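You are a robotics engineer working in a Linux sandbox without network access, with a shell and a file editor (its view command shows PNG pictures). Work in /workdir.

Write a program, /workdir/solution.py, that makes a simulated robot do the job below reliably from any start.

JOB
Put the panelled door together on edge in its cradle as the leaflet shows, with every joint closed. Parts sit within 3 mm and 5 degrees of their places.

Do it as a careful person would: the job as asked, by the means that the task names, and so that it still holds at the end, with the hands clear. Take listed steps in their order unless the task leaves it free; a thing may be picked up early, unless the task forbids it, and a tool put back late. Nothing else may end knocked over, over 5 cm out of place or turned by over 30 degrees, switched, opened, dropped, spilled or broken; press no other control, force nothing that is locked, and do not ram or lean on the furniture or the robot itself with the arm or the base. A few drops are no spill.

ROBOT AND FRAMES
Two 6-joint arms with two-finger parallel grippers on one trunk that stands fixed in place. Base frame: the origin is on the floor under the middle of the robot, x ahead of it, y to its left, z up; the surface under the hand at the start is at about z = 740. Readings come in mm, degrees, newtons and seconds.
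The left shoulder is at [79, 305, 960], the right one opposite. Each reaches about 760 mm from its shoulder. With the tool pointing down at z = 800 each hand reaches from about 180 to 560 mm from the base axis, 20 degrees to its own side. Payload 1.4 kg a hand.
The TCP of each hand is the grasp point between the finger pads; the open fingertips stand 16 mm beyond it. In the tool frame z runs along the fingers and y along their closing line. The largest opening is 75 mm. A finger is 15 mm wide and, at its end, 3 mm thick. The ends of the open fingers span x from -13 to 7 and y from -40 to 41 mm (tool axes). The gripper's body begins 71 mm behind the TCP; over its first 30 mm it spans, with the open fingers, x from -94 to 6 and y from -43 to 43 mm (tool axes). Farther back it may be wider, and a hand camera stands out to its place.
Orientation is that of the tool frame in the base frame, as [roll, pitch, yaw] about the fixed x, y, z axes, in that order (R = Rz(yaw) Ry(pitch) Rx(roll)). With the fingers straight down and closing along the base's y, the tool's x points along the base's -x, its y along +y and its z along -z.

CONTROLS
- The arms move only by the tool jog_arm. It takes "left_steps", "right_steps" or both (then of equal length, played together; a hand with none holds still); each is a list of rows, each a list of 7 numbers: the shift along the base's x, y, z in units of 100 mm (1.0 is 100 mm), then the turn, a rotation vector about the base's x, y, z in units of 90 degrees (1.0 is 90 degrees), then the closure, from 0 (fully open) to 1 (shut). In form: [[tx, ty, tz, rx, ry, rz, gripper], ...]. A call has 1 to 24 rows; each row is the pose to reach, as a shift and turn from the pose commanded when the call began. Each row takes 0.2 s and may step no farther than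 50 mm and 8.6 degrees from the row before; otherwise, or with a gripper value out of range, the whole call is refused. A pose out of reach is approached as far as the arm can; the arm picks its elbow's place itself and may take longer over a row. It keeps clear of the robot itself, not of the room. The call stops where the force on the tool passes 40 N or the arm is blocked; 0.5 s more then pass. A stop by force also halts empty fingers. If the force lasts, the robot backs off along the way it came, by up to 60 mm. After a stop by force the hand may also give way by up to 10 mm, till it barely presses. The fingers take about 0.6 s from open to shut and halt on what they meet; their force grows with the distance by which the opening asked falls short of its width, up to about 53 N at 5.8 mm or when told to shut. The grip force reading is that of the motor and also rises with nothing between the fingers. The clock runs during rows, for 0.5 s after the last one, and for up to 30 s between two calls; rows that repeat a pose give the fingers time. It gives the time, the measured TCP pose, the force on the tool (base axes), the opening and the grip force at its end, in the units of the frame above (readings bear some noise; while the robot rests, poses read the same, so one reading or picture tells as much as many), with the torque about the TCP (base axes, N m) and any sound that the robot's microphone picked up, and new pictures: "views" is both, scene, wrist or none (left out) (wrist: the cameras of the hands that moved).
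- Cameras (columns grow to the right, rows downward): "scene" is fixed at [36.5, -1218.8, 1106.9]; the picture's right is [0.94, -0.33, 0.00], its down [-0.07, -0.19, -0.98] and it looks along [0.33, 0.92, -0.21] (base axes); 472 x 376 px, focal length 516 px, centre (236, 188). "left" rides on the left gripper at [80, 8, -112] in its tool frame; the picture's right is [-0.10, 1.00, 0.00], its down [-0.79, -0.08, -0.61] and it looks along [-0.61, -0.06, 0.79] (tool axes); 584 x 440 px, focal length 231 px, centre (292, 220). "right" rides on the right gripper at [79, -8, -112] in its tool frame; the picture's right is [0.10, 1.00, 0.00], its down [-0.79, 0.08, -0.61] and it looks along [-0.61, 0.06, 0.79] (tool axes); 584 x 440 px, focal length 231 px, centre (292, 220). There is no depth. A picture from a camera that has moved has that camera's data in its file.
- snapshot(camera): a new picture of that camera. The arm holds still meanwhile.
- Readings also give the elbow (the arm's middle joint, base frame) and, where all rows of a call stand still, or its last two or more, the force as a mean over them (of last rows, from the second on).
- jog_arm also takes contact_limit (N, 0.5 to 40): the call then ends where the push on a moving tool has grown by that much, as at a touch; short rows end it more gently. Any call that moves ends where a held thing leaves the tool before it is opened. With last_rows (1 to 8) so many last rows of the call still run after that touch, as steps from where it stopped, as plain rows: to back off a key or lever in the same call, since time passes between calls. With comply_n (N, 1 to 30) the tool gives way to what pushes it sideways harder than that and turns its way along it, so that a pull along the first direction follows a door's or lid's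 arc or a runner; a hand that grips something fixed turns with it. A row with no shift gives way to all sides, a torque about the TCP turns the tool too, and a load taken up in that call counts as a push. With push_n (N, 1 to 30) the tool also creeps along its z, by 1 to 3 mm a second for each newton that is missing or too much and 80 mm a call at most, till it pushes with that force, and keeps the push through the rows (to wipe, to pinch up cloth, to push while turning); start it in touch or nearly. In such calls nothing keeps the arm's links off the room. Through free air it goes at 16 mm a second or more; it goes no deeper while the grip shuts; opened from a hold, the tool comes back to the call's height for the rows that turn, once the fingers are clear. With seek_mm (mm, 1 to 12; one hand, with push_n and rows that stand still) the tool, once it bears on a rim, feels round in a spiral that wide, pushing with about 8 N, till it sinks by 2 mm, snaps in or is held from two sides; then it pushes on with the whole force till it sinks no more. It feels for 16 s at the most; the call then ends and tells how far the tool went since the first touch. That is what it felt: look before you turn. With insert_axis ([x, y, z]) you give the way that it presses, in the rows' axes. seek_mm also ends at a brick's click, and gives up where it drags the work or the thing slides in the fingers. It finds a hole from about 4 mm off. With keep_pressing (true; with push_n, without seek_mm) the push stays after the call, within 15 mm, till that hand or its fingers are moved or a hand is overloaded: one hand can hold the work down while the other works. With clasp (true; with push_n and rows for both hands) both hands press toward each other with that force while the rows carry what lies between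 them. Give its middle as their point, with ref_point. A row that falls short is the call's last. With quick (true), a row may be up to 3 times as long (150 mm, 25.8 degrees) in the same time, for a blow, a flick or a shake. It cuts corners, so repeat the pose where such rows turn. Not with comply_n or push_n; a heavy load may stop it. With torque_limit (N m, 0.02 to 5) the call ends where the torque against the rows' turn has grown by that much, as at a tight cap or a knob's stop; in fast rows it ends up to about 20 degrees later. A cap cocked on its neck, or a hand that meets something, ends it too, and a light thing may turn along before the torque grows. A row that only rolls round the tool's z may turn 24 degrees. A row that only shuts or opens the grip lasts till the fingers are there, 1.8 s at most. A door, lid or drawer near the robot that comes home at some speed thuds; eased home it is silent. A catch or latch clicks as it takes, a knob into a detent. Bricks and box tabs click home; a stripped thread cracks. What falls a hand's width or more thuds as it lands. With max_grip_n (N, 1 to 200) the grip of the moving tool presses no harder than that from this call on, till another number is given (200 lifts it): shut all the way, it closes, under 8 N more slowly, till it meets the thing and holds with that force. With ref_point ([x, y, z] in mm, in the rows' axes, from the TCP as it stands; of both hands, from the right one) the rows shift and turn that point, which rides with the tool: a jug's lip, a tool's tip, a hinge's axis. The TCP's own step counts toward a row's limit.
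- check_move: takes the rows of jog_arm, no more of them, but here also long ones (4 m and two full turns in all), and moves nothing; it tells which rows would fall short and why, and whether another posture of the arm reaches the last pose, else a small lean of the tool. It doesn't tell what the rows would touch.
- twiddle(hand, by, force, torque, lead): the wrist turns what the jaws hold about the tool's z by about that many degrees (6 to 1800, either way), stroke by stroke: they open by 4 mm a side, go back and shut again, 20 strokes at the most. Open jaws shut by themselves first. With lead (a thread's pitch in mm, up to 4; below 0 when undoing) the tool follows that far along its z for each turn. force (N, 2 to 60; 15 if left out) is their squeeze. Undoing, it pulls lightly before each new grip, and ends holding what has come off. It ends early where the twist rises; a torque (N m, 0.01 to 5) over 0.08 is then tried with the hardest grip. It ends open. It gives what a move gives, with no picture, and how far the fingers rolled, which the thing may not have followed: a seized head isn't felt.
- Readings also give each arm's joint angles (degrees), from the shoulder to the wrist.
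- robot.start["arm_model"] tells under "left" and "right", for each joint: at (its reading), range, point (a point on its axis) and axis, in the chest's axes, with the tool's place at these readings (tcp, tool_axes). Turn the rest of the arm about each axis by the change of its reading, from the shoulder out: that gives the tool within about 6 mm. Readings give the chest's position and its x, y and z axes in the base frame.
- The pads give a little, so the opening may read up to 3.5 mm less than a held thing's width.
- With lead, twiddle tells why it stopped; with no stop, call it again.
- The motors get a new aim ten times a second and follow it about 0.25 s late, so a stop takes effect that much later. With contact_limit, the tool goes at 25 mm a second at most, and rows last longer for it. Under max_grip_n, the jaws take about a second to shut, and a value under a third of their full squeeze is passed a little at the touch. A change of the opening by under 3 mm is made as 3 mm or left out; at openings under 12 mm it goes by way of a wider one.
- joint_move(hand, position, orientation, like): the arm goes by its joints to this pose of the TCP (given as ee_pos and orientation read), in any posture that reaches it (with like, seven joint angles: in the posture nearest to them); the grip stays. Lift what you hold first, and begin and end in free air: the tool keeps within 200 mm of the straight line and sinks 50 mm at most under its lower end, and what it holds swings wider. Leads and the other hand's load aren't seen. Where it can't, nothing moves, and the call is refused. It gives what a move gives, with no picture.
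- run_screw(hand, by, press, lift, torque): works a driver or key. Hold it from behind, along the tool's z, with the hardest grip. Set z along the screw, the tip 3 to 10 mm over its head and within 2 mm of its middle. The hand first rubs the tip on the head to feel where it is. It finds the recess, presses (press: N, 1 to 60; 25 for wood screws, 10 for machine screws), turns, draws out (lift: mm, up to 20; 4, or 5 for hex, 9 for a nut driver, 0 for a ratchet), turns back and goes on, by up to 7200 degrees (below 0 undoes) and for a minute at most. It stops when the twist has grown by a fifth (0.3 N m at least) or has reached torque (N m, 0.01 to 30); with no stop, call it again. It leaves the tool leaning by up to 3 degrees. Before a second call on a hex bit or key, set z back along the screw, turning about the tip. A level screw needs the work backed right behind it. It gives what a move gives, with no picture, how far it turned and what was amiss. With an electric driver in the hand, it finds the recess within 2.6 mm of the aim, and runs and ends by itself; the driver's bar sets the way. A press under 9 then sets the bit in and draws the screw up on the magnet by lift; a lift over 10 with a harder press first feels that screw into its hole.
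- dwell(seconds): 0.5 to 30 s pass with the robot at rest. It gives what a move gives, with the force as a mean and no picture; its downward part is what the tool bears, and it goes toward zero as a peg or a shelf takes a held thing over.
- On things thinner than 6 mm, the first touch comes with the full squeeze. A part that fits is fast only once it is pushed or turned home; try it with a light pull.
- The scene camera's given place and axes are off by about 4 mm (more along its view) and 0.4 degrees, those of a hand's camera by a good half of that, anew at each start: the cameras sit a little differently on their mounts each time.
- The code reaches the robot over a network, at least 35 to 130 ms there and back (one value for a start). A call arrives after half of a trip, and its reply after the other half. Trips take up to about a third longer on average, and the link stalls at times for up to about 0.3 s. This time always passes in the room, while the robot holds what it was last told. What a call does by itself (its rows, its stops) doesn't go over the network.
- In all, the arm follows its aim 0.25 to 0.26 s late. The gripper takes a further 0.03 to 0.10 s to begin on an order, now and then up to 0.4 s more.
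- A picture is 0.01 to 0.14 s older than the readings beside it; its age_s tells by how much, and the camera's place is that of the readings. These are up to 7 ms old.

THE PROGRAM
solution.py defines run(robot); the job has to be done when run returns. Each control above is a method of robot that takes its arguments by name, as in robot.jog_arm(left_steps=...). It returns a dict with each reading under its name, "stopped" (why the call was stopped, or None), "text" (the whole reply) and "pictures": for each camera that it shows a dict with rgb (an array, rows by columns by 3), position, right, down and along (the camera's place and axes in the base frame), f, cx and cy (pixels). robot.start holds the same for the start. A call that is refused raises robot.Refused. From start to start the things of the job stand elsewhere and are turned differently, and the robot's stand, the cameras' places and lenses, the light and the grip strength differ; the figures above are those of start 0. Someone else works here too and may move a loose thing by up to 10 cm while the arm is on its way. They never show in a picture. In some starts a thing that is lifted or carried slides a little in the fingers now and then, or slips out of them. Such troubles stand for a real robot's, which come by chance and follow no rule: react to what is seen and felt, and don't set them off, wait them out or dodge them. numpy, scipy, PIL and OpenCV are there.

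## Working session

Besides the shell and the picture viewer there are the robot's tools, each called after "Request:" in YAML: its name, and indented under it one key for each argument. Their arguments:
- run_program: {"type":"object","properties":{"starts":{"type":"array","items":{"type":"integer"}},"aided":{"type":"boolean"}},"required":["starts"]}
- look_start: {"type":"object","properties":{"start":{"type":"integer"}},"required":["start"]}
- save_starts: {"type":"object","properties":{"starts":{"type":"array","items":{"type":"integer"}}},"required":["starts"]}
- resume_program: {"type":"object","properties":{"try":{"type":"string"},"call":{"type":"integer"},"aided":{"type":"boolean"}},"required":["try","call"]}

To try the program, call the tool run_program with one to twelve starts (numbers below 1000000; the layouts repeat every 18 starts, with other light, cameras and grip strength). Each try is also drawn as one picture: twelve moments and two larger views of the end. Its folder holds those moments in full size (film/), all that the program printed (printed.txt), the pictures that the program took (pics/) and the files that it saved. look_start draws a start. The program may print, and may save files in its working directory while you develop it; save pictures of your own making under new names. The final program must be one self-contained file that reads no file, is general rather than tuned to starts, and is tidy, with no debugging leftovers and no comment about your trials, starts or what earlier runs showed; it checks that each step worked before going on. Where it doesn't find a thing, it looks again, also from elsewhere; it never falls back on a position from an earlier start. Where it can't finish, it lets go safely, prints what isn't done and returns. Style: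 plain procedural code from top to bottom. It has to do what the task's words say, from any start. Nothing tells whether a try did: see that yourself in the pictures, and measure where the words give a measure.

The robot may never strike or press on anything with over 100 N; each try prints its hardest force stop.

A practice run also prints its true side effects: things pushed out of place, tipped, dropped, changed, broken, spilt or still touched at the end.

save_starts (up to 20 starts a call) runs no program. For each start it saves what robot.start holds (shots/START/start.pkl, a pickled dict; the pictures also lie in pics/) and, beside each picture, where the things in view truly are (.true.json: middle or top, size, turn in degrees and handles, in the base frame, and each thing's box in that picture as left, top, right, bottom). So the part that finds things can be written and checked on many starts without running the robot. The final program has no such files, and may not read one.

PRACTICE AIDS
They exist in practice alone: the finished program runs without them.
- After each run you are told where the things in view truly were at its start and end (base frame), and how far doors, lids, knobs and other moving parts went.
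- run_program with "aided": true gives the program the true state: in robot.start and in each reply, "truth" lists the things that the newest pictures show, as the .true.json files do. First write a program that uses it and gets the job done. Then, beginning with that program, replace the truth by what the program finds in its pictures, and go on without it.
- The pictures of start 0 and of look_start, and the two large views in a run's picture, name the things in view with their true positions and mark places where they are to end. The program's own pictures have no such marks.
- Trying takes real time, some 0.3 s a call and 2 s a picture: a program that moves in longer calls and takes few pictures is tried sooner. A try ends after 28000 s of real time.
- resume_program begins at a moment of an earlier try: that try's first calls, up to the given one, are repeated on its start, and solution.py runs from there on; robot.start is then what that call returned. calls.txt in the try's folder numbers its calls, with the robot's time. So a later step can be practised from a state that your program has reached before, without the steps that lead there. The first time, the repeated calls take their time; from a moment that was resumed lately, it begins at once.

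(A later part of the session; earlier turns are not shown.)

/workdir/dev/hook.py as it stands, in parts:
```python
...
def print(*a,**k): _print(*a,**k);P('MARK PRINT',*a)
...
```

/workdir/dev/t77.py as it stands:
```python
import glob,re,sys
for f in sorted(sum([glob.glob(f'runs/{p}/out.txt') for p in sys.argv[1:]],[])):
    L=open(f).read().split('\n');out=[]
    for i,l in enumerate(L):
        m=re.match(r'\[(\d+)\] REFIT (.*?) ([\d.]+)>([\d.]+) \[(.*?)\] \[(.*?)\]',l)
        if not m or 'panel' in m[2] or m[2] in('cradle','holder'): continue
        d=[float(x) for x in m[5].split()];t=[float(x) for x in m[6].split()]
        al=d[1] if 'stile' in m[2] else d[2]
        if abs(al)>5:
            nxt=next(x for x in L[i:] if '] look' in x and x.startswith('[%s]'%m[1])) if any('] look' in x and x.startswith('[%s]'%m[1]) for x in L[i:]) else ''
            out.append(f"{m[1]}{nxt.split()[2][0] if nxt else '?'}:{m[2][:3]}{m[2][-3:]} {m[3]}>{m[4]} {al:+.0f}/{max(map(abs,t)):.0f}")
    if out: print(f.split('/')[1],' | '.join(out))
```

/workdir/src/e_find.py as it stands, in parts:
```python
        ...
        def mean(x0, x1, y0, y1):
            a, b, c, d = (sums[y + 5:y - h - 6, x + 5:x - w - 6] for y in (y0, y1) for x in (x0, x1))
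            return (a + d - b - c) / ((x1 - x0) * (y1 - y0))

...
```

View /workdir/dev/s.png

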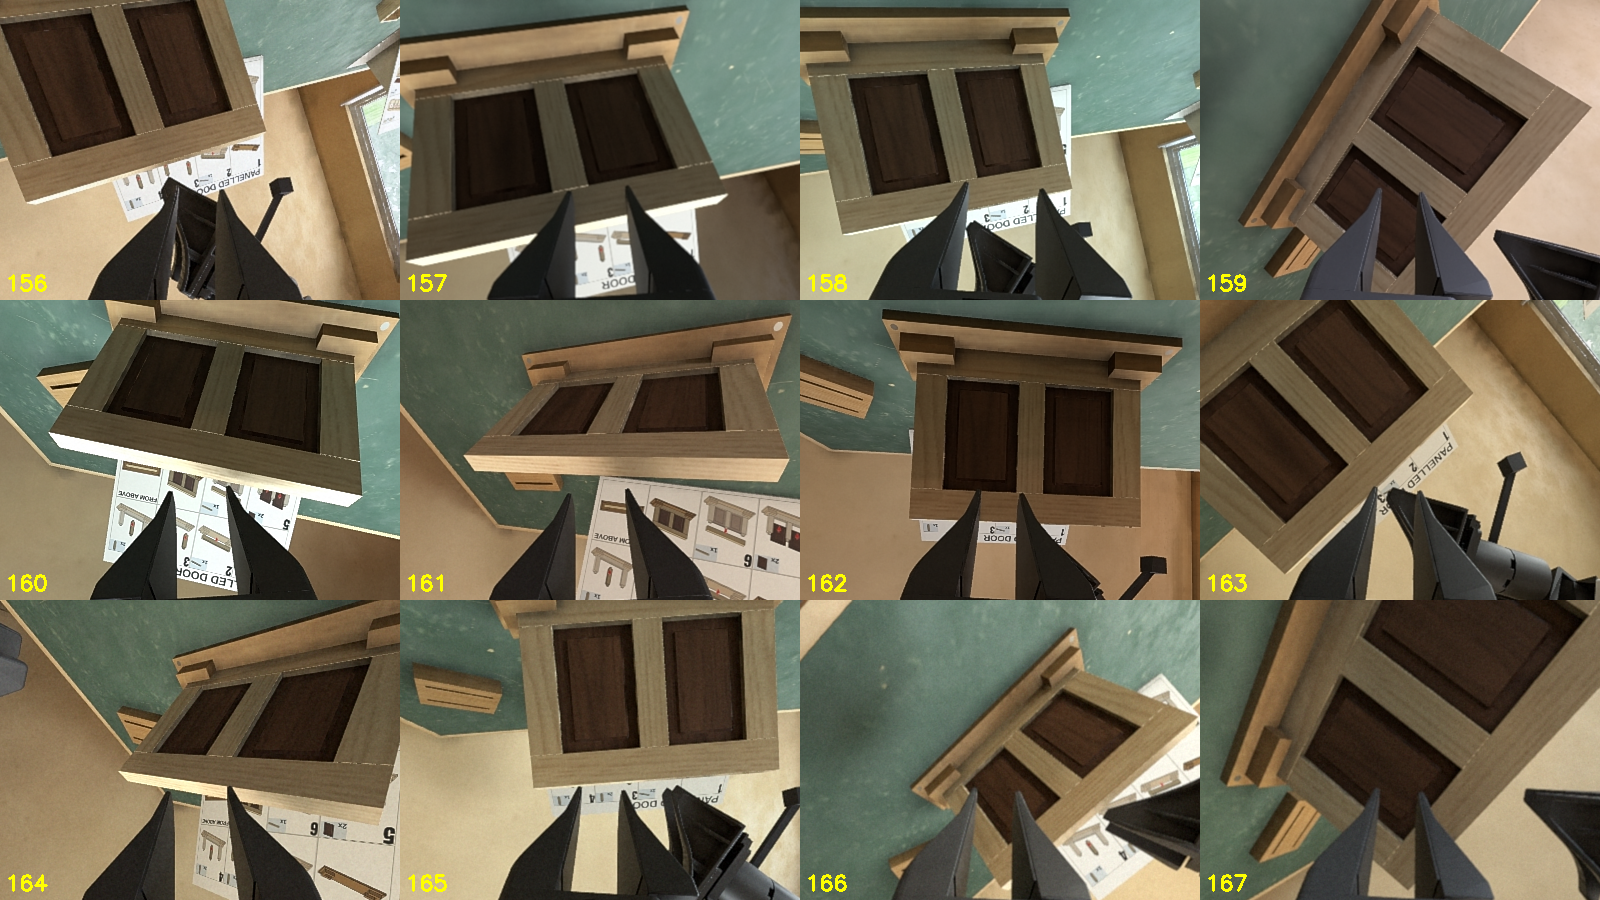

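```bash
cd /workdir; ls runs/050_start160; sed -n '/fetched muntin/,/checked 4/p' runs/050_start160/out.txt | cut -c1-175 | head -120
```

```text
calls.txt
film
film.png
log.pkl
out.txt
pics
printed.txt
solution.py
state_101.pkl
state_127.pkl
state_130.pkl
state_142.pkl
state_158.pkl
state_184.pkl
state_187.pkl
state_198.pkl
state_26.pkl
state_317.pkl
state_32.pkl
state_320.pkl
state_336.pkl
state_41.pkl
state_461.pkl
state_465.pkl
state_484.pkl
state_513.pkl
state_515.pkl
state_518.pkl
state_530.pkl
state_543.pkl
state_630.pkl
state_633.pkl
state_85.pkl
state_91.pkl
[198] MARK fetched muntin t=398.6 cpu=55 real=372 checks=118
[201] look right cradle:45/0.55 topile:22/0.80 botile:316/0.75 firail:254/0.57 secail:281/0.56 muntin:47/0.73 holder:12/0.75 firnel:9/0.75 
[203] look left cradle:111/0.64 botile:125/0.65 firail:45/0.61 secail:115/0.60 muntin:206/0.49 holder:28/0.93 firnel:21/0.56 
[204] poke [ 0.  0.  0. -0.  0.  0.] d=-3.8 6.4 21.2 t=0.9 -0.1 0.6 F=-1 2 2 w=31.2
[205] look right cradle:111/0.56 topile:39/0.88 botile:330/0.72 firail:194/0.63 secail:269/0.58 muntin:48/0.73 holder:11/0.59 firnel:7/0.71 
[206] look left cradle:97/0.58 botile:119/0.66 firail:38/0.69 secail:136/0.62 muntin:214/0.54 holder:28/0.98 firnel:21/0.63 
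[206]    watch d=-5.7 8.3 21.4 t=0.9 -0.1 0.8 F=-1 2 2 w=31.2 
[207] poke [ 5.7 -8.   0.  -0.9  0.1 -0.8] d=2.9 -0.6 22.1 t=0.5 -0.2 -0.3 F=-1 1 2 w=31.2
[208] look right cradle:82/0.55 topile:19/0.73 botile:343/0.70 firail:212/0.59 secail:279/0.58 muntin:46/0.75 holder:12/0.74 firnel:9/0.74 
[209] look left cradle:87/0.59 botile:110/0.63 firail:37/0.67 secail:82/0.56 muntin:196/0.53 holder:27/0.98 firnel:22/0.55 
[209]    watch d=2.8 -0.4 22.1 t=0.5 -0.2 -0.2 F=-1 1 2 w=31.2 
[210] press [-0.  0. -3.] d=-18.4 -7.8 -6.1 t=-3.2 4.1 2.0 F=0 6 -2 w=31.2
[210] rub [-3.46  0.5  -0.  ] 2.5
[211] press [-0. -0. -7.] d=-19.9 -8.8 -15.9 t=-2.7 4.0 1.7 F=1 6 2 w=31.2
[212] look right cradle:403/0.65 topile:44/0.54 botile:267/0.36 firail:146/0.59 secail:226/0.54 muntin:19/0.68 holder:15/0.55 firnel:29/0.57 
[213] look left cradle:87/0.44 botile:128/0.65 firail:30/0.40 secail:134/0.61 muntin:147/0.46 holder:28/0.96 firnel:21/0.61 
[213]    watch d=-22.4 -7.4 -17.4 t=-2.6 4.1 1.8 F=1 6 2 w=31.2 
[214] poke [ 2.9 -7.6  0.  -1.4  0.3 -0.6] d=0.9 -1.9 21.4 t=-0.2 0.0 -0.3 F=-1 1 2 w=31.2
[215] look right cradle:95/0.54 topile:22/0.73 botile:341/0.69 firail:206/0.59 secail:274/0.58 muntin:51/0.77 holder:13/0.69 firnel:9/0.76 
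[216] look left cradle:95/0.52 botile:116/0.64 firail:33/0.77 secail:112/0.61 muntin:197/0.46 holder:29/0.95 firnel:21/0.60 
[216]    watch d=0.0 -1.1 21.0 t=-0.2 0.3 -0.0 F=-1 1 2 w=31.2 
[217] press [ 0.  0. -3.] d=-5.4 19.1 19.5 t=3.2 0.8 1.8 F=2 7 1 w=31.2
[217] rub [0.  3.5 0. ] 2.5
[218] press [-0. -0. -7.] d=-2.3 5.2 18.2 t=1.1 -0.8 0.2 F=0 4 6 w=31.2
[219] look right cradle:132/0.57 topile:34/0.86 botile:336/0.71 firail:196/0.61 secail:262/0.58 muntin:51/0.77 holder:9/0.67 firnel:9/0.74 
[220] look left cradle:86/0.63 botile:117/0.67 firail:31/0.79 secail:137/0.61 muntin:214/0.54 holder:30/0.98 firnel:21/0.59 
[220]    watch d=-4.3 5.4 18.4 t=0.9 -0.7 0.3 F=0 4 6 w=31.2 
[221] poke [ 2.9 -7.   0.  -1.3  0.1 -0.6] d=-0.1 0.0 19.7 t=-0.2 0.4 0.1 F=-0 1 2 w=31.2
[222] look right cradle:109/0.51 topile:26/0.79 botile:342/0.71 firail:203/0.59 secail:273/0.58 muntin:51/0.78 holder:12/0.67 firnel:9/0.75 
[223] look left cradle:85/0.60 botile:117/0.67 firail:31/0.76 secail:111/0.61 muntin:202/0.48 holder:30/0.97 firnel:21/0.58 
[223]    watch d=-0.5 0.7 19.4 t=-0.2 0.4 0.2 F=-0 1 2 w=31.2 
[224] press [-0. -0. -3.] d=1.3 -18.6 18.5 t=-3.6 -0.8 -1.6 F=-3 -6 3 w=31.2
[224] rub [-0.  -3.5 -0. ] 2.5
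[225] press [-0. -0. -7.] d=1.2 -11.3 18.2 t=-2.7 -0.8 -1.1 F=1 3 7 w=31.2
[226] look right cradle:100/0.52 topile:11/0.54 botile:349/0.71 firail:204/0.59 secail:266/0.52 muntin:46/0.72 holder:19/0.54 firnel:22/0.66 
[227] look left botile:114/0.66 firail:31/0.76 secail:107/0.62 muntin:197/0.46 holder:29/0.99 firnel:21/0.61 LOST cradle
[227]    watch d=0.7 -11.9 17.2 t=-2.7 -0.5 -1.2 F=1 3 7 w=31.2 
[227] TRIAL muntin False
[228] press [0. 0. 0.] d=-5.4 -8.1 22.3 t=-0.3 0.6 1.0 F=2 7 -2 w=31.2
[228]    watch d=-5.4 -8.1 22.3 t=-0.3 0.6 1.0 F=2 7 -2 w=31.2 
[230] look right cradle:50/0.53 topile:26/0.86 botile:320/0.76 firail:208/0.60 secail:283/0.55 muntin:48/0.68 holder:13/0.67 firnel:9/0.75 
[233] REFIT muntin 0.00>0.73 [-1.2 -0.  -0.3] [-0.4 -0.8  0.2]
[233] look left cradle:155/0.87 topile:82/0.97 botile:224/0.81 firail:90/0.59 secail:74/0.61 holder:30/0.85 secnel:39/0.79 muntin:78/0.73 
[234] poke [ 0.  0.  0. -0.  0.  0.] d=-0.3 7.7 26.1 t=1.2 -0.5 0.2 F=-1 1 2 w=31.2
[235] look right cradle:82/0.62 topile:36/0.87 botile:322/0.72 firail:248/0.59 secail:274/0.58 muntin:48/0.68 holder:12/0.71 firnel:7/0.73 
[236] look left cradle:156/0.84 topile:82/0.97 botile:220/0.78 firail:89/0.57 secail:78/0.62 muntin:71/0.78 holder:32/0.90 secnel:27/0.82 
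[236]    watch d=-2.0 9.6 26.6 t=1.5 -0.1 0.6 F=-1 1 2 w=31.2 
[237] poke [ 2.  -8.   0.  -1.5  0.1 -0.6] d=-0.8 -2.5 22.8 t=-0.6 -0.3 -0.3 F=-1 -1 2 w=31.2
[238] look right cradle:94/0.58 topile:22/0.82 botile:339/0.72 firail:244/0.57 secail:268/0.57 muntin:47/0.73 holder:15/0.62 firnel:11/0.73 
[239] look left cradle:157/0.85 topile:82/0.96 botile:217/0.78 firail:88/0.60 secail:75/0.60 muntin:67/0.74 holder:29/0.91 secnel:24/0.84 
[239]    watch d=-1.9 -2.3 22.4 t=-0.7 -0.2 -0.2 F=-1 -1 2 w=31.2 
[240] press [ 0.  0. -3.] d=-1.6 16.4 19.6 t=2.9 0.6 1.2 F=3 6 -0 w=31.2
[240] rub [ 2.26  2.67 -0.  ] 2.5
[241] press [-0. -0. -7.] d=0.2 6.8 17.5 t=1.4 -0.4 -0.0 F=0 5 6 w=31.2
[242] look right cradle:112/0.60 topile:31/0.85 botile:341/0.71 firail:246/0.56 secail:266/0.56 muntin:48/0.72 holder:11/0.65 firnel:7/0.73 
[243] look left cradle:156/0.82 topile:82/0.96 botile:213/0.78 firail:89/0.63 secail:70/0.61 muntin:62/0.78 holder:33/0.81 secnel:17/0.83 
[243]    watch d=-0.3 6.9 18.1 t=1.3 -0.5 -0.1 F=0 5 6 w=31.2 
[244] press [-0. -0. -3.] d=0.8 -31.0 19.8 t=-6.7 -1.7 -2.2 F=-3 -7 4 w=31.2
[244] rub [-0. -5. -0.] 4.0
[245] press [-0. -0. -7.] d=1.5 -2.3 17.9 t=-0.4 -0.8 -0.7 F=0 4 6 w=31.2
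[246] look right cradle:117/0.54 topile:18/0.74 botile:349/0.70 firail:248/0.55 secail:264/0.57 muntin:47/0.72 holder:14/0.64 firnel:15/0.74 
[247] look left cradle:158/0.80 topile:82/0.96 botile:214/0.78 firail:90/0.58 secail:72/0.61 muntin:64/0.78 holder:28/0.80 secnel:17/0.87 
[247]    watch d=1.2 -2.2 16.8 t=-0.3 -0.3 -0.7 F=0 4 6 w=31.2 
[248] poke [ 3.9 -5.7  0.  -0.8  0.3 -0.4] d=2.8 2.9 23.7 t=0.6 0.1 0.3 F=-1 1 2 w=31.2
[249] look right cradle:72/0.57 topile:23/0.84 botile:339/0.73 firail:253/0.55 secail:280/0.58 muntin:45/0.73 holder:11/0.59 firnel:7/0.75 
[250] look left cradle:159/0.85 topile:80/0.96 botile:219/0.79 firail:88/0.60 secail:79/0.64 muntin:67/0.78 holder:30/0.88 secnel:27/0.83 
[250]    watch d=1.8 3.5 23.4 t=0.6 0.2 0.4 F=-1 1 2 w=31.2 
[251] press [-0. -0. -3.] d=-2.5 -13.6 19.2 t=-3.8 0.8 -0.1 F=-1 -3 3 w=31.2
[251] rub [-1.58 -3.12 -0.  ] 2.5
[252] press [-0. -0. -7.] d=1.0 -3.3 16.5 t=-0.6 -0.7 -0.4 F=0 3 8 w=31.2
[253] look right cradle:115/0.55 topile:20/0.74 botile:349/0.67 firail:246/0.56 secail:265/0.57 muntin:47/0.67 holder:13/0.64 firnel:13/0.75 
[254] look left cradle:158/0.83 topile:81/0.97 botile:214/0.76 firail:90/0.55 secail:70/0.64 muntin:61/0.79 holder:31/0.86 secnel:17/0.86 
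[254]    watch d=0.4 -3.1 16.8 t=-0.6 -0.7 -0.4 F=0 3 8 w=31.2 
[255] press [ 0.  0. -3.] d=-6.9 31.6 19.2 t=5.1 0.8 2.7 F=1 7 1 w=31.2
[255] rub [0. 5. 0.] 4.0
[256] press [-0. -0. -7.] d=-2.8 6.6 17.4 t=0.9 -0.5 0.3 F=0 5 6 w=31.2
[257] look right cradle:123/0.59 topile:32/0.86 botile:335/0.71 firail:241/0.57 secail:266/0.57 muntin:46/0.73 holder:11/0.70 firnel:8/0.75 
[258] look left cradle:159/0.85 topile:81/0.96 botile:210/0.79 firail:88/0.57 secail:71/0.64 muntin:65/0.78 holder:32/0.89 secnel:15/0.84 
[258]    watch d=-2.5 6.3 18.2 t=0.9 -0.5 0.2 F=0 5 6 w=31.2 
[259] poke [ 3.  -7.5  0.  -1.1  0.1 -0.6] d=2.6 0.8 22.5 t=-0.0 0.0 0.0 F=-1 1 2 w=31.2
[260] look right cradle:77/0.58 topile:19/0.80 botile:341/0.71 firail:254/0.56 secail:280/0.58 muntin:48/0.75 holder:11/0.70 firnel:8/0.76 
[261] look left cradle:160/0.84 topile:80/0.97 botile:218/0.79 firail:89/0.57 secail:80/0.64 muntin:66/0.78 holder:32/0.88 secnel:25/0.84 
[261]    watch d=2.3 1.4 22.6 t=0.0 -0.0 0.1 F=-1 1 2 w=31.2 
[262] press [-0. -0. -3.] d=-6.2 -4.0 19.2 t=-1.6 1.0 0.5 F=-2 -4 2 w=31.2
[262] rub [-3.02 -1.78 -0.  ] 2.5
[263] press [-0. -0. -7.] d=-0.1 4.1 16.6 t=0.8 -0.4 -0.4 F=1 4 6 w=31.2
[264] look right cradle:119/0.58 topile:28/0.84 botile:344/0.69 firail:249/0.56 secail:265/0.56 muntin:48/0.74 holder:13/0.74 firnel:11/0.73 
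[265] look left cradle:160/0.82 topile:81/0.96 botile:210/0.79 firail:88/0.61 secail:71/0.63 muntin:61/0.79 holder:30/0.88 secnel:18/0.87 
[265]    watch d=0.1 4.2 16.9 t=0.9 -0.5 -0.4 F=1 4 6 w=31.2 
[266] press [-0. -0. -3.] d=-0.4 -19.7 18.5 t=-4.4 -0.7 -1.2 F=-4 -7 4 w=31.2
[266] rub [-0. -5. -0.] 4.0
[267] press [-0. -0. -7.] d=1.1 -4.6 18.0 t=-1.1 -0.7 -0.6 F=1 4 6 w=31.2
[268] look right cradle:111/0.55 topile:16/0.82 botile:349/0.71 firail:247/0.55 secail:262/0.54 muntin:47/0.73 holder:14/0.59 firnel:18/0.76 
[269] look left cradle:160/0.82 topile:81/0.96 botile:213/0.78 firail:88/0.58 secail:71/0.62 muntin:62/0.77 holder:30/0.87 secnel:18/0.89 
[269]    watch d=0.6 -4.5 16.9 t=-1.0 -0.2 -0.7 F=1 4 6 w=31.2 
[269] TRIAL muntin False
[270] press [0. 0. 0.] d=-0.7 1.8 25.9 t=0.1 0.3 0.6 F=2 7 -2 w=31.2
[270]    watch d=-0.7 1.8 25.9 t=0.1 0.3 0.6 F=2 7 -2 w=31.2 
[272] look right cradle:44/0.56 topile:22/0.83 botile:328/0.75 firail:258/0.57 secail:286/0.59 muntin:48/0.73 holder:15/0.58 firnel:9/0.72 
[275] look left cradle:91/0.86 botile:113/0.66 firail:137/0.39 secail:94/0.55 muntin:153/0.49 holder:31/0.87 firnel:9/0.53 
[276] poke [ 0.  0.  0. -0.  0.  0.] d=1.6 7.2 27.6 t=1.3 -0.8 -0.1 F=-0 1 2 w=31.2
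[277] look right cradle:66/0.61 topile:32/0.87 botile:326/0.73 firail:226/0.60 secail:276/0.58 muntin:46/0.72 holder:11/0.69 firnel:7/0.75 
[278] look left cradle:88/0.84 botile:108/0.65 firail:130/0.41 secail:96/0.54 muntin:152/0.52 holder:31/0.91 firnel:11/0.42 
[278]    watch d=-0.5 8.4 27.4 t=1.4 -0.7 0.1 F=-0 1 2 w=31.2 
[279] poke [ 0.5 -8.   0.  -1.4  0.7 -0.1] d=1.0 -0.1 26.3 t=0.0 -0.3 -0.1 F=-1 1 2 w=31.2
[280] look right cradle:60/0.56 topile:23/0.78 botile:328/0.73 firail:232/0.57 secail:279/0.59 muntin:46/0.75 holder:13/0.71 firnel:9/0.75 
[281] look left cradle:91/0.84 botile:110/0.65 firail:128/0.38 secail:94/0.50 muntin:146/0.48 holder:30/0.84 firnel:11/0.44 
[281]    watch d=0.4 0.7 26.5 t=0.0 -0.1 -0.0 F=-1 1 2 w=31.2 
[282] press [-0. -0. -3.] d=-1.5 -19.5 19.0 t=-4.0 0.6 -1.1 F=-1 -5 1 w=31.2
[282] rub [-0.  -3.5 -0. ] 2.5
[283] press [-0. -0. -7.] d=2.4 -9.7 17.8 t=-2.2 -0.4 -1.1 F=1 3 6 w=31.2
[284] look right cradle:103/0.54 topile:15/0.69 botile:350/0.68 firail:225/0.58 secail:265/0.56 muntin:46/0.71 holder:17/0.72 firnel:19/0.76 
[285] look left cradle:86/0.84 botile:103/0.66 firail:122/0.42 secail:87/0.45 muntin:147/0.47 holder:32/0.94 firnel:11/0.53 
[285]    watch d=0.7 -9.2 17.0 t=-2.3 -0.0 -0.9 F=1 3 6 w=31.2 
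[286] poke [ 0.1 -8.   0.  -1.4  0.9 -0.1] d=-0.5 0.4 23.8 t=-0.1 0.6 0.6 F=-0 1 2 w=31.2
[287] look right cradle:83/0.57 topile:27/0.74 botile:340/0.71 firail:225/0.58 secail:276/0.59 muntin:48/0.72 holder:10/0.74 firnel:9/0.74 
[288] look left cradle:91/0.79 botile:111/0.63 firail:122/0.43 secail:96/0.58 muntin:147/0.50 holder:32/0.90 firnel:11/0.54 
[288]    watch d=-1.4 1.6 23.7 t=-0.1 0.6 0.7 F=-0 1 2 w=31.2 
[289] press [ 0. -0. -3.] d=-0.7 -22.8 19.1 t=-4.4 -0.1 -1.5 F=-1 -5 1 w=31.2
[289] rub [ 2.31 -2.63 -0.  ] 2.5
```

```bash
cd /workdir; cat > dev/t80.py <<'E'
import re,glob,sys,numpy as np,collections
H=collections.defaultdict(list)
for f in sorted(sum((glob.glob(f'/workdir/runs/{p}/out.txt') for p in sys.argv[1:]),[])):
    name=None;pk=False;seq=[]
    for l in open(f):
        m=re.search(r'MARK fetched (\w+ ?\w*?) t=',l)
        if m: name=m[1].split()[-1];n=0
        if '] poke' in l: pk=True
        elif '   watch' in l and pk:
            pk=False;d=[float(a) for a in re.search(r'd=(\S+) (\S+) (\S+)',l).groups()];t=[float(a) for a in re.search(r' t=(\S+) (\S+) (\S+)',l).groups()]
            half={'panel':50,'stile':122}.get(name,0);dep=144 if name=='panel' else 18
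            H[name,min(n,1)].append(d[2]-dep-abs(np.radians(t[0]))*half);n+=1
for k,v in sorted(H.items()):
    v=np.array(v);print(k,len(v),'pct',np.percentile(v,[5,25,50,75,90,97]).round(1),'>1.5: %.2f  >3: %.2f'%((v>1.5).mean(),(v>3).mean()))
E
python3 dev/t80.py '040*' '044*' '049*' '050*'; cat dev/hook.py | sed -n 1,200p | cut -c1-220
```

```text
('muntin', 0) 47 pct [-2.7 -0.8 -0.1  0.4  1.   2.7] >1.5: 0.09  >3: 0.04
('muntin', 1) 21 pct [-5.  -0.8  2.1  5.4  8.5  8.9] >1.5: 0.52  >3: 0.43
('panel', 0) 93 pct [-7.8 -0.3  0.4  0.8  2.   8. ] >1.5: 0.13  >3: 0.08
('panel', 1) 114 pct [-9.3 -3.9 -0.   1.   9.7 15.7] >1.5: 0.21  >3: 0.18
('rail', 0) 96 pct [-4.3 -0.9  0.3  0.6  0.8  2. ] >1.5: 0.05  >3: 0.00
('rail', 1) 53 pct [-4.3 -1.3 -0.6  0.4  0.7  4.6] >1.5: 0.06  >3: 0.06
('stile', 0) 45 pct [-0.3  0.2  0.5  0.7  0.9  1.1] >1.5: 0.00  >3: 0.00
('stile', 1) 56 pct [-3.  -0.2  0.4  0.7  1.1  1.5] >1.5: 0.04  >3: 0.00


import pickle as _pickle, copy as _copy, traceback as _tb
np.set_printoptions(precision=2,suppress=True,linewidth=200)
_LOG=[];_G=SimpleNamespace(out=None,calls=0,checks=0,t=0,cpu0=0,S=None)
def P(*a):
    if _G.out is None: _G.out=open('out.txt','w')
    _print(f'[{_G.calls}]',*a,file=_G.out,flush=True)
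def _dump(S):
    d={k:v for k,v in vars(S).items() if k!='robot'}
    return _pickle.dumps(d)
class _Spy:
    def __init__(s,r): s.r=r;s.start=r.start;s.Refused=r.Refused
    def __getattr__(s,n):
        f=getattr(s.r,n)
        if n=='check_move':
            def c(**k):
                r=f(**k);_G.checks+=1
                if 'short' in r['text']: P('CHECK',r['text'][:150])
                return r
            return c
        def g(**k):
            st=_dump(_G.S) if _G.S is not None else None
            r=f(**k);_G.calls+=1;_G.t=r.get('t',_G.t)
            if st is not None and not r.get('pictures'): st=_pickle.dumps({a:b for a,b in _pickle.loads(st).items() if a!='P'})
            if len(_LOG)>0: _pickle.dump(_LOG.pop(),_G.log)
            if n!='snapshot': _G.last=r
            _LOG.append(dict(n=_G.calls,name=n,args=k,reply=r,S=st))
            if r.get('stopped'): P('STOPPED',r['stopped'])
            return r
        return g
def _mark(S,tag):
    P('MARK',tag,f't={_G.t} cpu={_time.process_time()-_G.cpu0:.0f} real={_time.monotonic()-_G.t0:.0f} checks={_G.checks}')
    open(f'state_{_G.calls}.pkl','wb').write(_dump(S))
_run0=run;_new0=new_state
def new_state(robot):
    if _STATE is not None: _G.calls=_STATE[0];_G.S=SimpleNamespace(robot=robot,**_pickle.loads(_STATE[1]))
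    else: _G.S=_new0(robot)
    return _G.S
def run(robot):
    _watchdog(2400);_G.log=open('log.pkl','wb');_G.cpu0=_time.process_time();_G.t0=_time.monotonic();_G.verbose=0
    try: _run0(_Spy(robot))
    except BaseException as e:
        P(_tb.format_exc());print('EXC',repr(e)[:200])
    _mark(_G.S,'end')
    _pickle.dump(_LOG.pop(),_G.log);_G.log.close()
    _sig.alarm(0)
_look0=look
def look(S,hand):
    v=_look0(S,hand)
    P('look',hand,' '.join(f"{n[:3]}{n[-3:]}:{a}/{b:.2f}" for n,(a,b) in v['seen'].items()),'LOST '+','.join(v['lost']) if v['lost'] else '')
    _LOG[-1]['after']=_dump(S)
    return v
_refit0=refit
def refit(S,view,name,*a):
    T=where(S,name);b=view['seen'].get(name);_refit0(S,view,name,*a)
    if view['seen'].get(name) is not b: P('REFIT',name,'%.2f>%.2f'%(b[1] if b else 0,view['seen'][name][1]),(inv(T)@where(S,name))[:3,3].round(1),turn_of(inv(T)@where(S,name)).round(1))
_move0=move
def move(S,hand,Q):
    _move0(S,hand,Q);a=S.arms[hand]
    if getattr(_G,'verbose',1): P('move',hand,len(Q),'err',Q[-1]-a.q,'sag',a.sag)
def rel(S,name,point=(0,0,0)):
    T=inv(seat(S,name))@where(S,name)
    return "d=%.1f %.1f %.1f t=%.1f %.1f %.1f"%(*(apply(T,point)-point),*turn_of(T))
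def force(S,h):
    r=_G.last
    return "F=%.0f %.0f %.0f w=%.1f"%(*(r.get(h+"_mean force") or r[h+"_force"]),r[h+"_width"])
def desc(o,goal=pose()):
    if not o: return '----NONE----'
    c=o.cost;hs=o.hand[0]
    while o.then: o=o.then;hs+=o.hand[0]
    g=inv(o.flip)@o.grasp;T=goal@g;z=T[:3,2]
    return f"{hs} c{c:.1f} p{g[1,3]:.0f},{g[2,3]:.0f} dir{np.degrees(np.arctan2(z[1],z[0])):.0f}/{np.degrees(np.arccos(-z[2])):.0f}{'u' if T[2,0]>.01 else ''} h{o.height:.0f}"
def _wrap(n,after):
    f=globals()[n]
    def g(S,*a,**k):
        r=f(S,*a,**k);after(S,r,*a,**k);return r
    globals()[n]=g
def _held(S): return ' | '.join(rel(S,a.holds,foot_of(a.holds))+' '+force(S,h) for h,a in S.arms.items() if a.holds)
_wrap('place',lambda S,r,*a,**k:P('place',_held(S)))
_creep0=creep
def creep(S,name,goal,push,point,*a):
    _G.cr=[];_creep0(S,name,goal,push,point,*a);c=_G.cr;_G.cr=None
    if c: P('creep to %.0f,%.0f:'%tuple((inv(seat(S,name))@goal@np.r_[foot_of(name),1])[:2]),' '.join(c))
def _pr(S,r,n,ps,F,p,**k):
    if getattr(_G,'cr',None) is None: P('press',np.array(F,float).reshape(-1,3)[-1],_held(S))
    else: e=ends(S,n);_G.cr.append('[%.0f,%.0f>%.0f,%.0f|%.0f,%.0f]'%(*F[:2],*e.mean(0)[:2],*(e[:,2]-DEPTH[KINDS[n]])))
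_wrap('press',_pr)
_wrap('rub',lambda S,r,n,way,F,yaw:P('rub',way*F,yaw))
_wrap('poke',lambda S,r,n,b,*a:P('poke',b.round(1),_held(S)))
def _tips(S):
    if not any(a.holds in PANELS+('top stile',) for a in S.arms.values()): return ''
    n=next(a.holds for a in S.arms.values() if a.holds)
    return 'm '+' | '.join('%.1f,%.1f,%.1f'%tuple(m) for m in mouths(S,n)[::leading_side(S,n)])+' tips '+' '.join('%.1f,%.1f'%tuple(offset(S,n,(0,0,75))[:2]) for n in ('first rail','muntin','second rail'))
_wrap('watch',lambda S,r,*a,**k:P('   watch',_held(S),_tips(S)))
_wrap('plan_part',lambda S,r,n,*a,**k:P('plan',n,desc(r,seat(S,n))))
_wrap('close_on',lambda S,r,n,h,*a,**k:P('hold',n,h,r,force(S,h)))
_wrap('turn_round',lambda S,r,n:P('MARK turn',n,S.holder_turn))
_wrap('free_panel',lambda S,r,n,h:P('MARK freed',r,where(S,'holder')[:3,3],(inv(where(S,'holder'))@where(S,n))[:3,3]))
_wrap('sort_sticks',lambda S,r,*a:_mark(S,'sorted'))
_wrap('fetch',lambda S,r,n:_mark(S,'fetched '+n))
_wrap('hand_over',lambda S,r,n,*a:_mark(S,'handed'))
_wrap('check_door',lambda S,r:_mark(S,'checked %d '%len(S.done)+' '.join('%.1f/%.1f'%tuple(ends(S,n)[:,2]) for n in S.done[-1:])))
_print=print
def print(*a,**k): _print(*a,**k);P('MARK PRINT',*a)
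_back0=back_off
def back_off(S):
    P('TRACE',' < '.join(f'{f.name}:{f.lineno}' for f in _tb.extract_tb(_sys.exc_info()[2])[::-1] if f.name!='g'));_back0(S)

for _n in ('coax_panel','coax_stile'): _wrap(_n,lambda S,r,*a:r and P('coaxed'))
_wrap('enter',lambda S,r,n,*a:P('TRIAL',n,r))
```

```bash
cd /workdir; for s in 158 160; do sed -n '/checked 6/,/Trying again/p' runs/050_start$s/out.txt | cut -c1-165 | tail -13;  sed -n '/Trying again/,$p' runs/050_start$s/out.txt | cut -c1-165 | grep -vE 'creep' | head -14; echo; done
```

```text
[360] MARK checked 6 0.1/0.1 t=675.8 cpu=71 real=576 checks=227
[363] MARK sorted t=687.8 cpu=71 real=579 checks=230
[363] plan top stile l c2.0 p0,3 dir-91/35 h0
[366] look left cradle:139/0.76 topile:101/0.99 botile:59/0.57 firnel:13/0.42 firail:128/0.53 muntin:14/0.50 
[370] look left cradle:147/0.75 topile:97/1.03 botile:49/0.55 firail:114/0.53 
[372] hold top stile left True F=-3 0 2 w=19.8
[374] look left cradle:147/0.77 topile:74/1.02 botile:46/0.56 firail:123/0.56 
[374] MARK fetched top stile t=705.9 cpu=74 real=592 checks=236
[376] look left cradle:30/0.80 topile:75/0.81 holder:65/0.81 
[379] look right topile:115/0.66 firnel:43/0.62 secnel:44/0.60 firail:22/0.54 muntin:61/0.67 secail:95/0.56 
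[379] REFIT top stile 0.66>0.57 [  0.2 -36.    0.1] [ 0.  -0.3  0. ]
[379] MARK PRINT Trying again: the top stile doesn't sit in the hand as planned.
[379] MARK PRINT Trying again: the top stile doesn't sit in the hand as planned.
[379] TRACE put_in:2370 < run:2479
[383] REFIT top stile 0.52>0.59 [ 0.2 -2.7  0.1] [-0.  -0.1  0. ]
[383] look right topile:269/0.59 firnel:43/0.52 secnel:43/0.55 firail:26/0.48 muntin:60/0.65 secail:94/0.48 
[388] REFIT top stile 0.39>0.73 [-0.1 18.4 -0.4] [ 0.1  0.  -0. ]
[388] look left cradle:31/0.79 topile:73/0.73 holder:66/0.82 
[388] plan top stile l c2.7 p20,4 dir-90/35 h0
[388] MARK fetched top stile t=737.4 cpu=81 real=630 checks=245
[390] look left cradle:30/0.86 topile:73/0.76 holder:58/0.76 
[392] REFIT top stile 0.57>0.59 [ 0.1 27.1  0. ] [-0.  -0.2 -0. ]
[392] look right cradle:112/0.83 topile:145/0.59 botile:90/0.54 holder:19/0.98 firnel:42/0.31 secnel:22/0.24 firail:68/0.47 muntin:60/0.62 secail:56/0.52 
[393] poke [ 0.  0.  0. -0.  0.  0.] d=-1.2 -2.7 20.2 t=-0.7 -0.5 -0.5 F=6 -2 2 w=19.8
[394] look left cradle:32/0.78 topile:72/0.80 holder:68/0.80 
[395] REFIT top stile 0.56>0.64 [ 0.1 -5.3 -0. ] [-0. -0. -0.]

[518] look left cradle:138/0.85 topile:115/1.00 botile:13/0.61 firail:11/0.70 
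[518] REFIT top stile 1.00>1.00 [ -7.3 -46.3   0.2] [-0.1 -0.2 -1.6]
[518] MARK sorted t=964.2 cpu=121 real=838 checks=310
[518] plan top stile l c1.4 p0,3 dir-92/25 h0
[521] look left cradle:110/0.81 topile:107/0.94 botile:8/0.38 firail:14/0.29 holder:2/0.73 
[524] look left cradle:78/0.83 topile:113/1.02 
[528] hold top stile left True F=0 1 3 w=20.0
[530] look left cradle:79/0.87 topile:79/1.08 
[530] MARK fetched top stile t=982.7 cpu=123 real=848 checks=317
[533] look left cradle:38/0.85 topile:71/0.88 muntin:8/0.63 holder:49/0.95 
[535] REFIT top stile 0.47>0.56 [ 0.3 42.4 -0.1] [ 0.  -0.2 -0. ]
[535] look right cradle:99/0.79 topile:142/0.56 botile:81/0.51 firail:62/0.54 secail:54/0.70 muntin:74/0.43 holder:57/0.81 firnel:35/0.41 secnel:33/0.41 
[535] MARK PRINT Trying again: the top stile doesn't sit in the hand as planned.
[535] MARK PRINT Trying again: the top stile doesn't sit in the hand as planned.
[535] TRACE put_in:2370 < run:2479
[539] look right cradle:98/0.79 topile:149/0.56 botile:83/0.52 firail:63/0.52 secail:54/0.71 muntin:74/0.43 holder:49/0.85 firnel:35/0.41 secnel:33/0.46 
[543] look left cradle:36/0.80 topile:70/0.83 secail:10/1.04 muntin:23/0.43 holder:50/1.02 
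[543] plan top stile l c1.8 p-39,5 dir-94/25 h0
[543] MARK fetched top stile t=1012.6 cpu=130 real=883 checks=325
[545] look left cradle:37/0.74 topile:78/0.91 holder:54/1.02 
[548] REFIT top stile 0.49>0.51 [-0.1 -0.1  0. ] [ 0.  -0.3  0. ]
[548] look right cradle:144/0.76 topile:207/0.51 botile:107/0.49 firail:81/0.47 secail:61/0.48 muntin:87/0.48 firnel:40/0.64 secnel:19/0.59 
[549] poke [0. 0. 0. 0. 0. 0.] d=-0.3 0.7 18.7 t=-0.1 -0.8 -0.1 F=5 -3 5 w=20.0
[550] look left cradle:37/0.71 topile:77/0.82 holder:56/1.00 
[551] look right cradle:142/0.76 topile:90/0.44 botile:105/0.52 firail:81/0.47 secail:62/0.46 muntin:87/0.48 firnel:40/0.68 secnel:18/0.60 
[551]    watch d=-1.8 -1.6 19.1 t=-0.4 -0.5 -0.6 F=5 -3 5 w=20.0 m -4.7,-1.7,19.8 | -1.9,-2.4,18.3 tips 1.4,0.8 2.1,0.5 1.7,0.1
[552] poke [3.3 2.1 0.  0.4 0.5 0.6] d=2.4 -1.3 19.1 t=-0.1 -0.4 0.3 F=5 -3 5 w=20.0
```

```bash
cd /workdir; python3 dev/pv.py 050_start160 518,518r,521,535 2 1.3; cp dev/s.png dev/s1.png; python3 dev/pv.py 050_start158 379,379r,388,392 2 1.3; python3 dev/t77.py '050*' | tail -30; sed -n '/checked 6/,/Trying again/p' runs/050_start160/out.txt | cut -c1-165 | head -8
```

```text
050_start156 43l:botile 0.60>0.68 +29/0
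050_start158 379?:topile 0.66>0.57 -36/0 | 388l:topile 0.39>0.73 +18/0 | 392r:topile 0.57>0.59 +27/0 | 395r:topile 0.56>0.64 -5/0
050_start160 518?:topile 1.00>1.00 -46/2 | 535r:topile 0.47>0.56 +42/0
050_start165 200r:muntin 0.33>0.58 -5/2
[513] MARK checked 6 -0.3/-0.4 t=949.1 cpu=120 real=832 checks=307
[515] MARK sorted t=958.7 cpu=120 real=834 checks=309
[515] plan top stile l c0.9 p0,3 dir-90/10u h0
[518] look left cradle:138/0.85 topile:115/1.00 botile:13/0.61 firail:11/0.70 
[518] REFIT top stile 1.00>1.00 [ -7.3 -46.3   0.2] [-0.1 -0.2 -1.6]
[518] MARK sorted t=964.2 cpu=121 real=838 checks=310
[518] plan top stile l c1.4 p0,3 dir-92/25 h0
[521] look left cradle:110/0.81 topile:107/0.94 botile:8/0.38 firail:14/0.29 holder:2/0.73 
```

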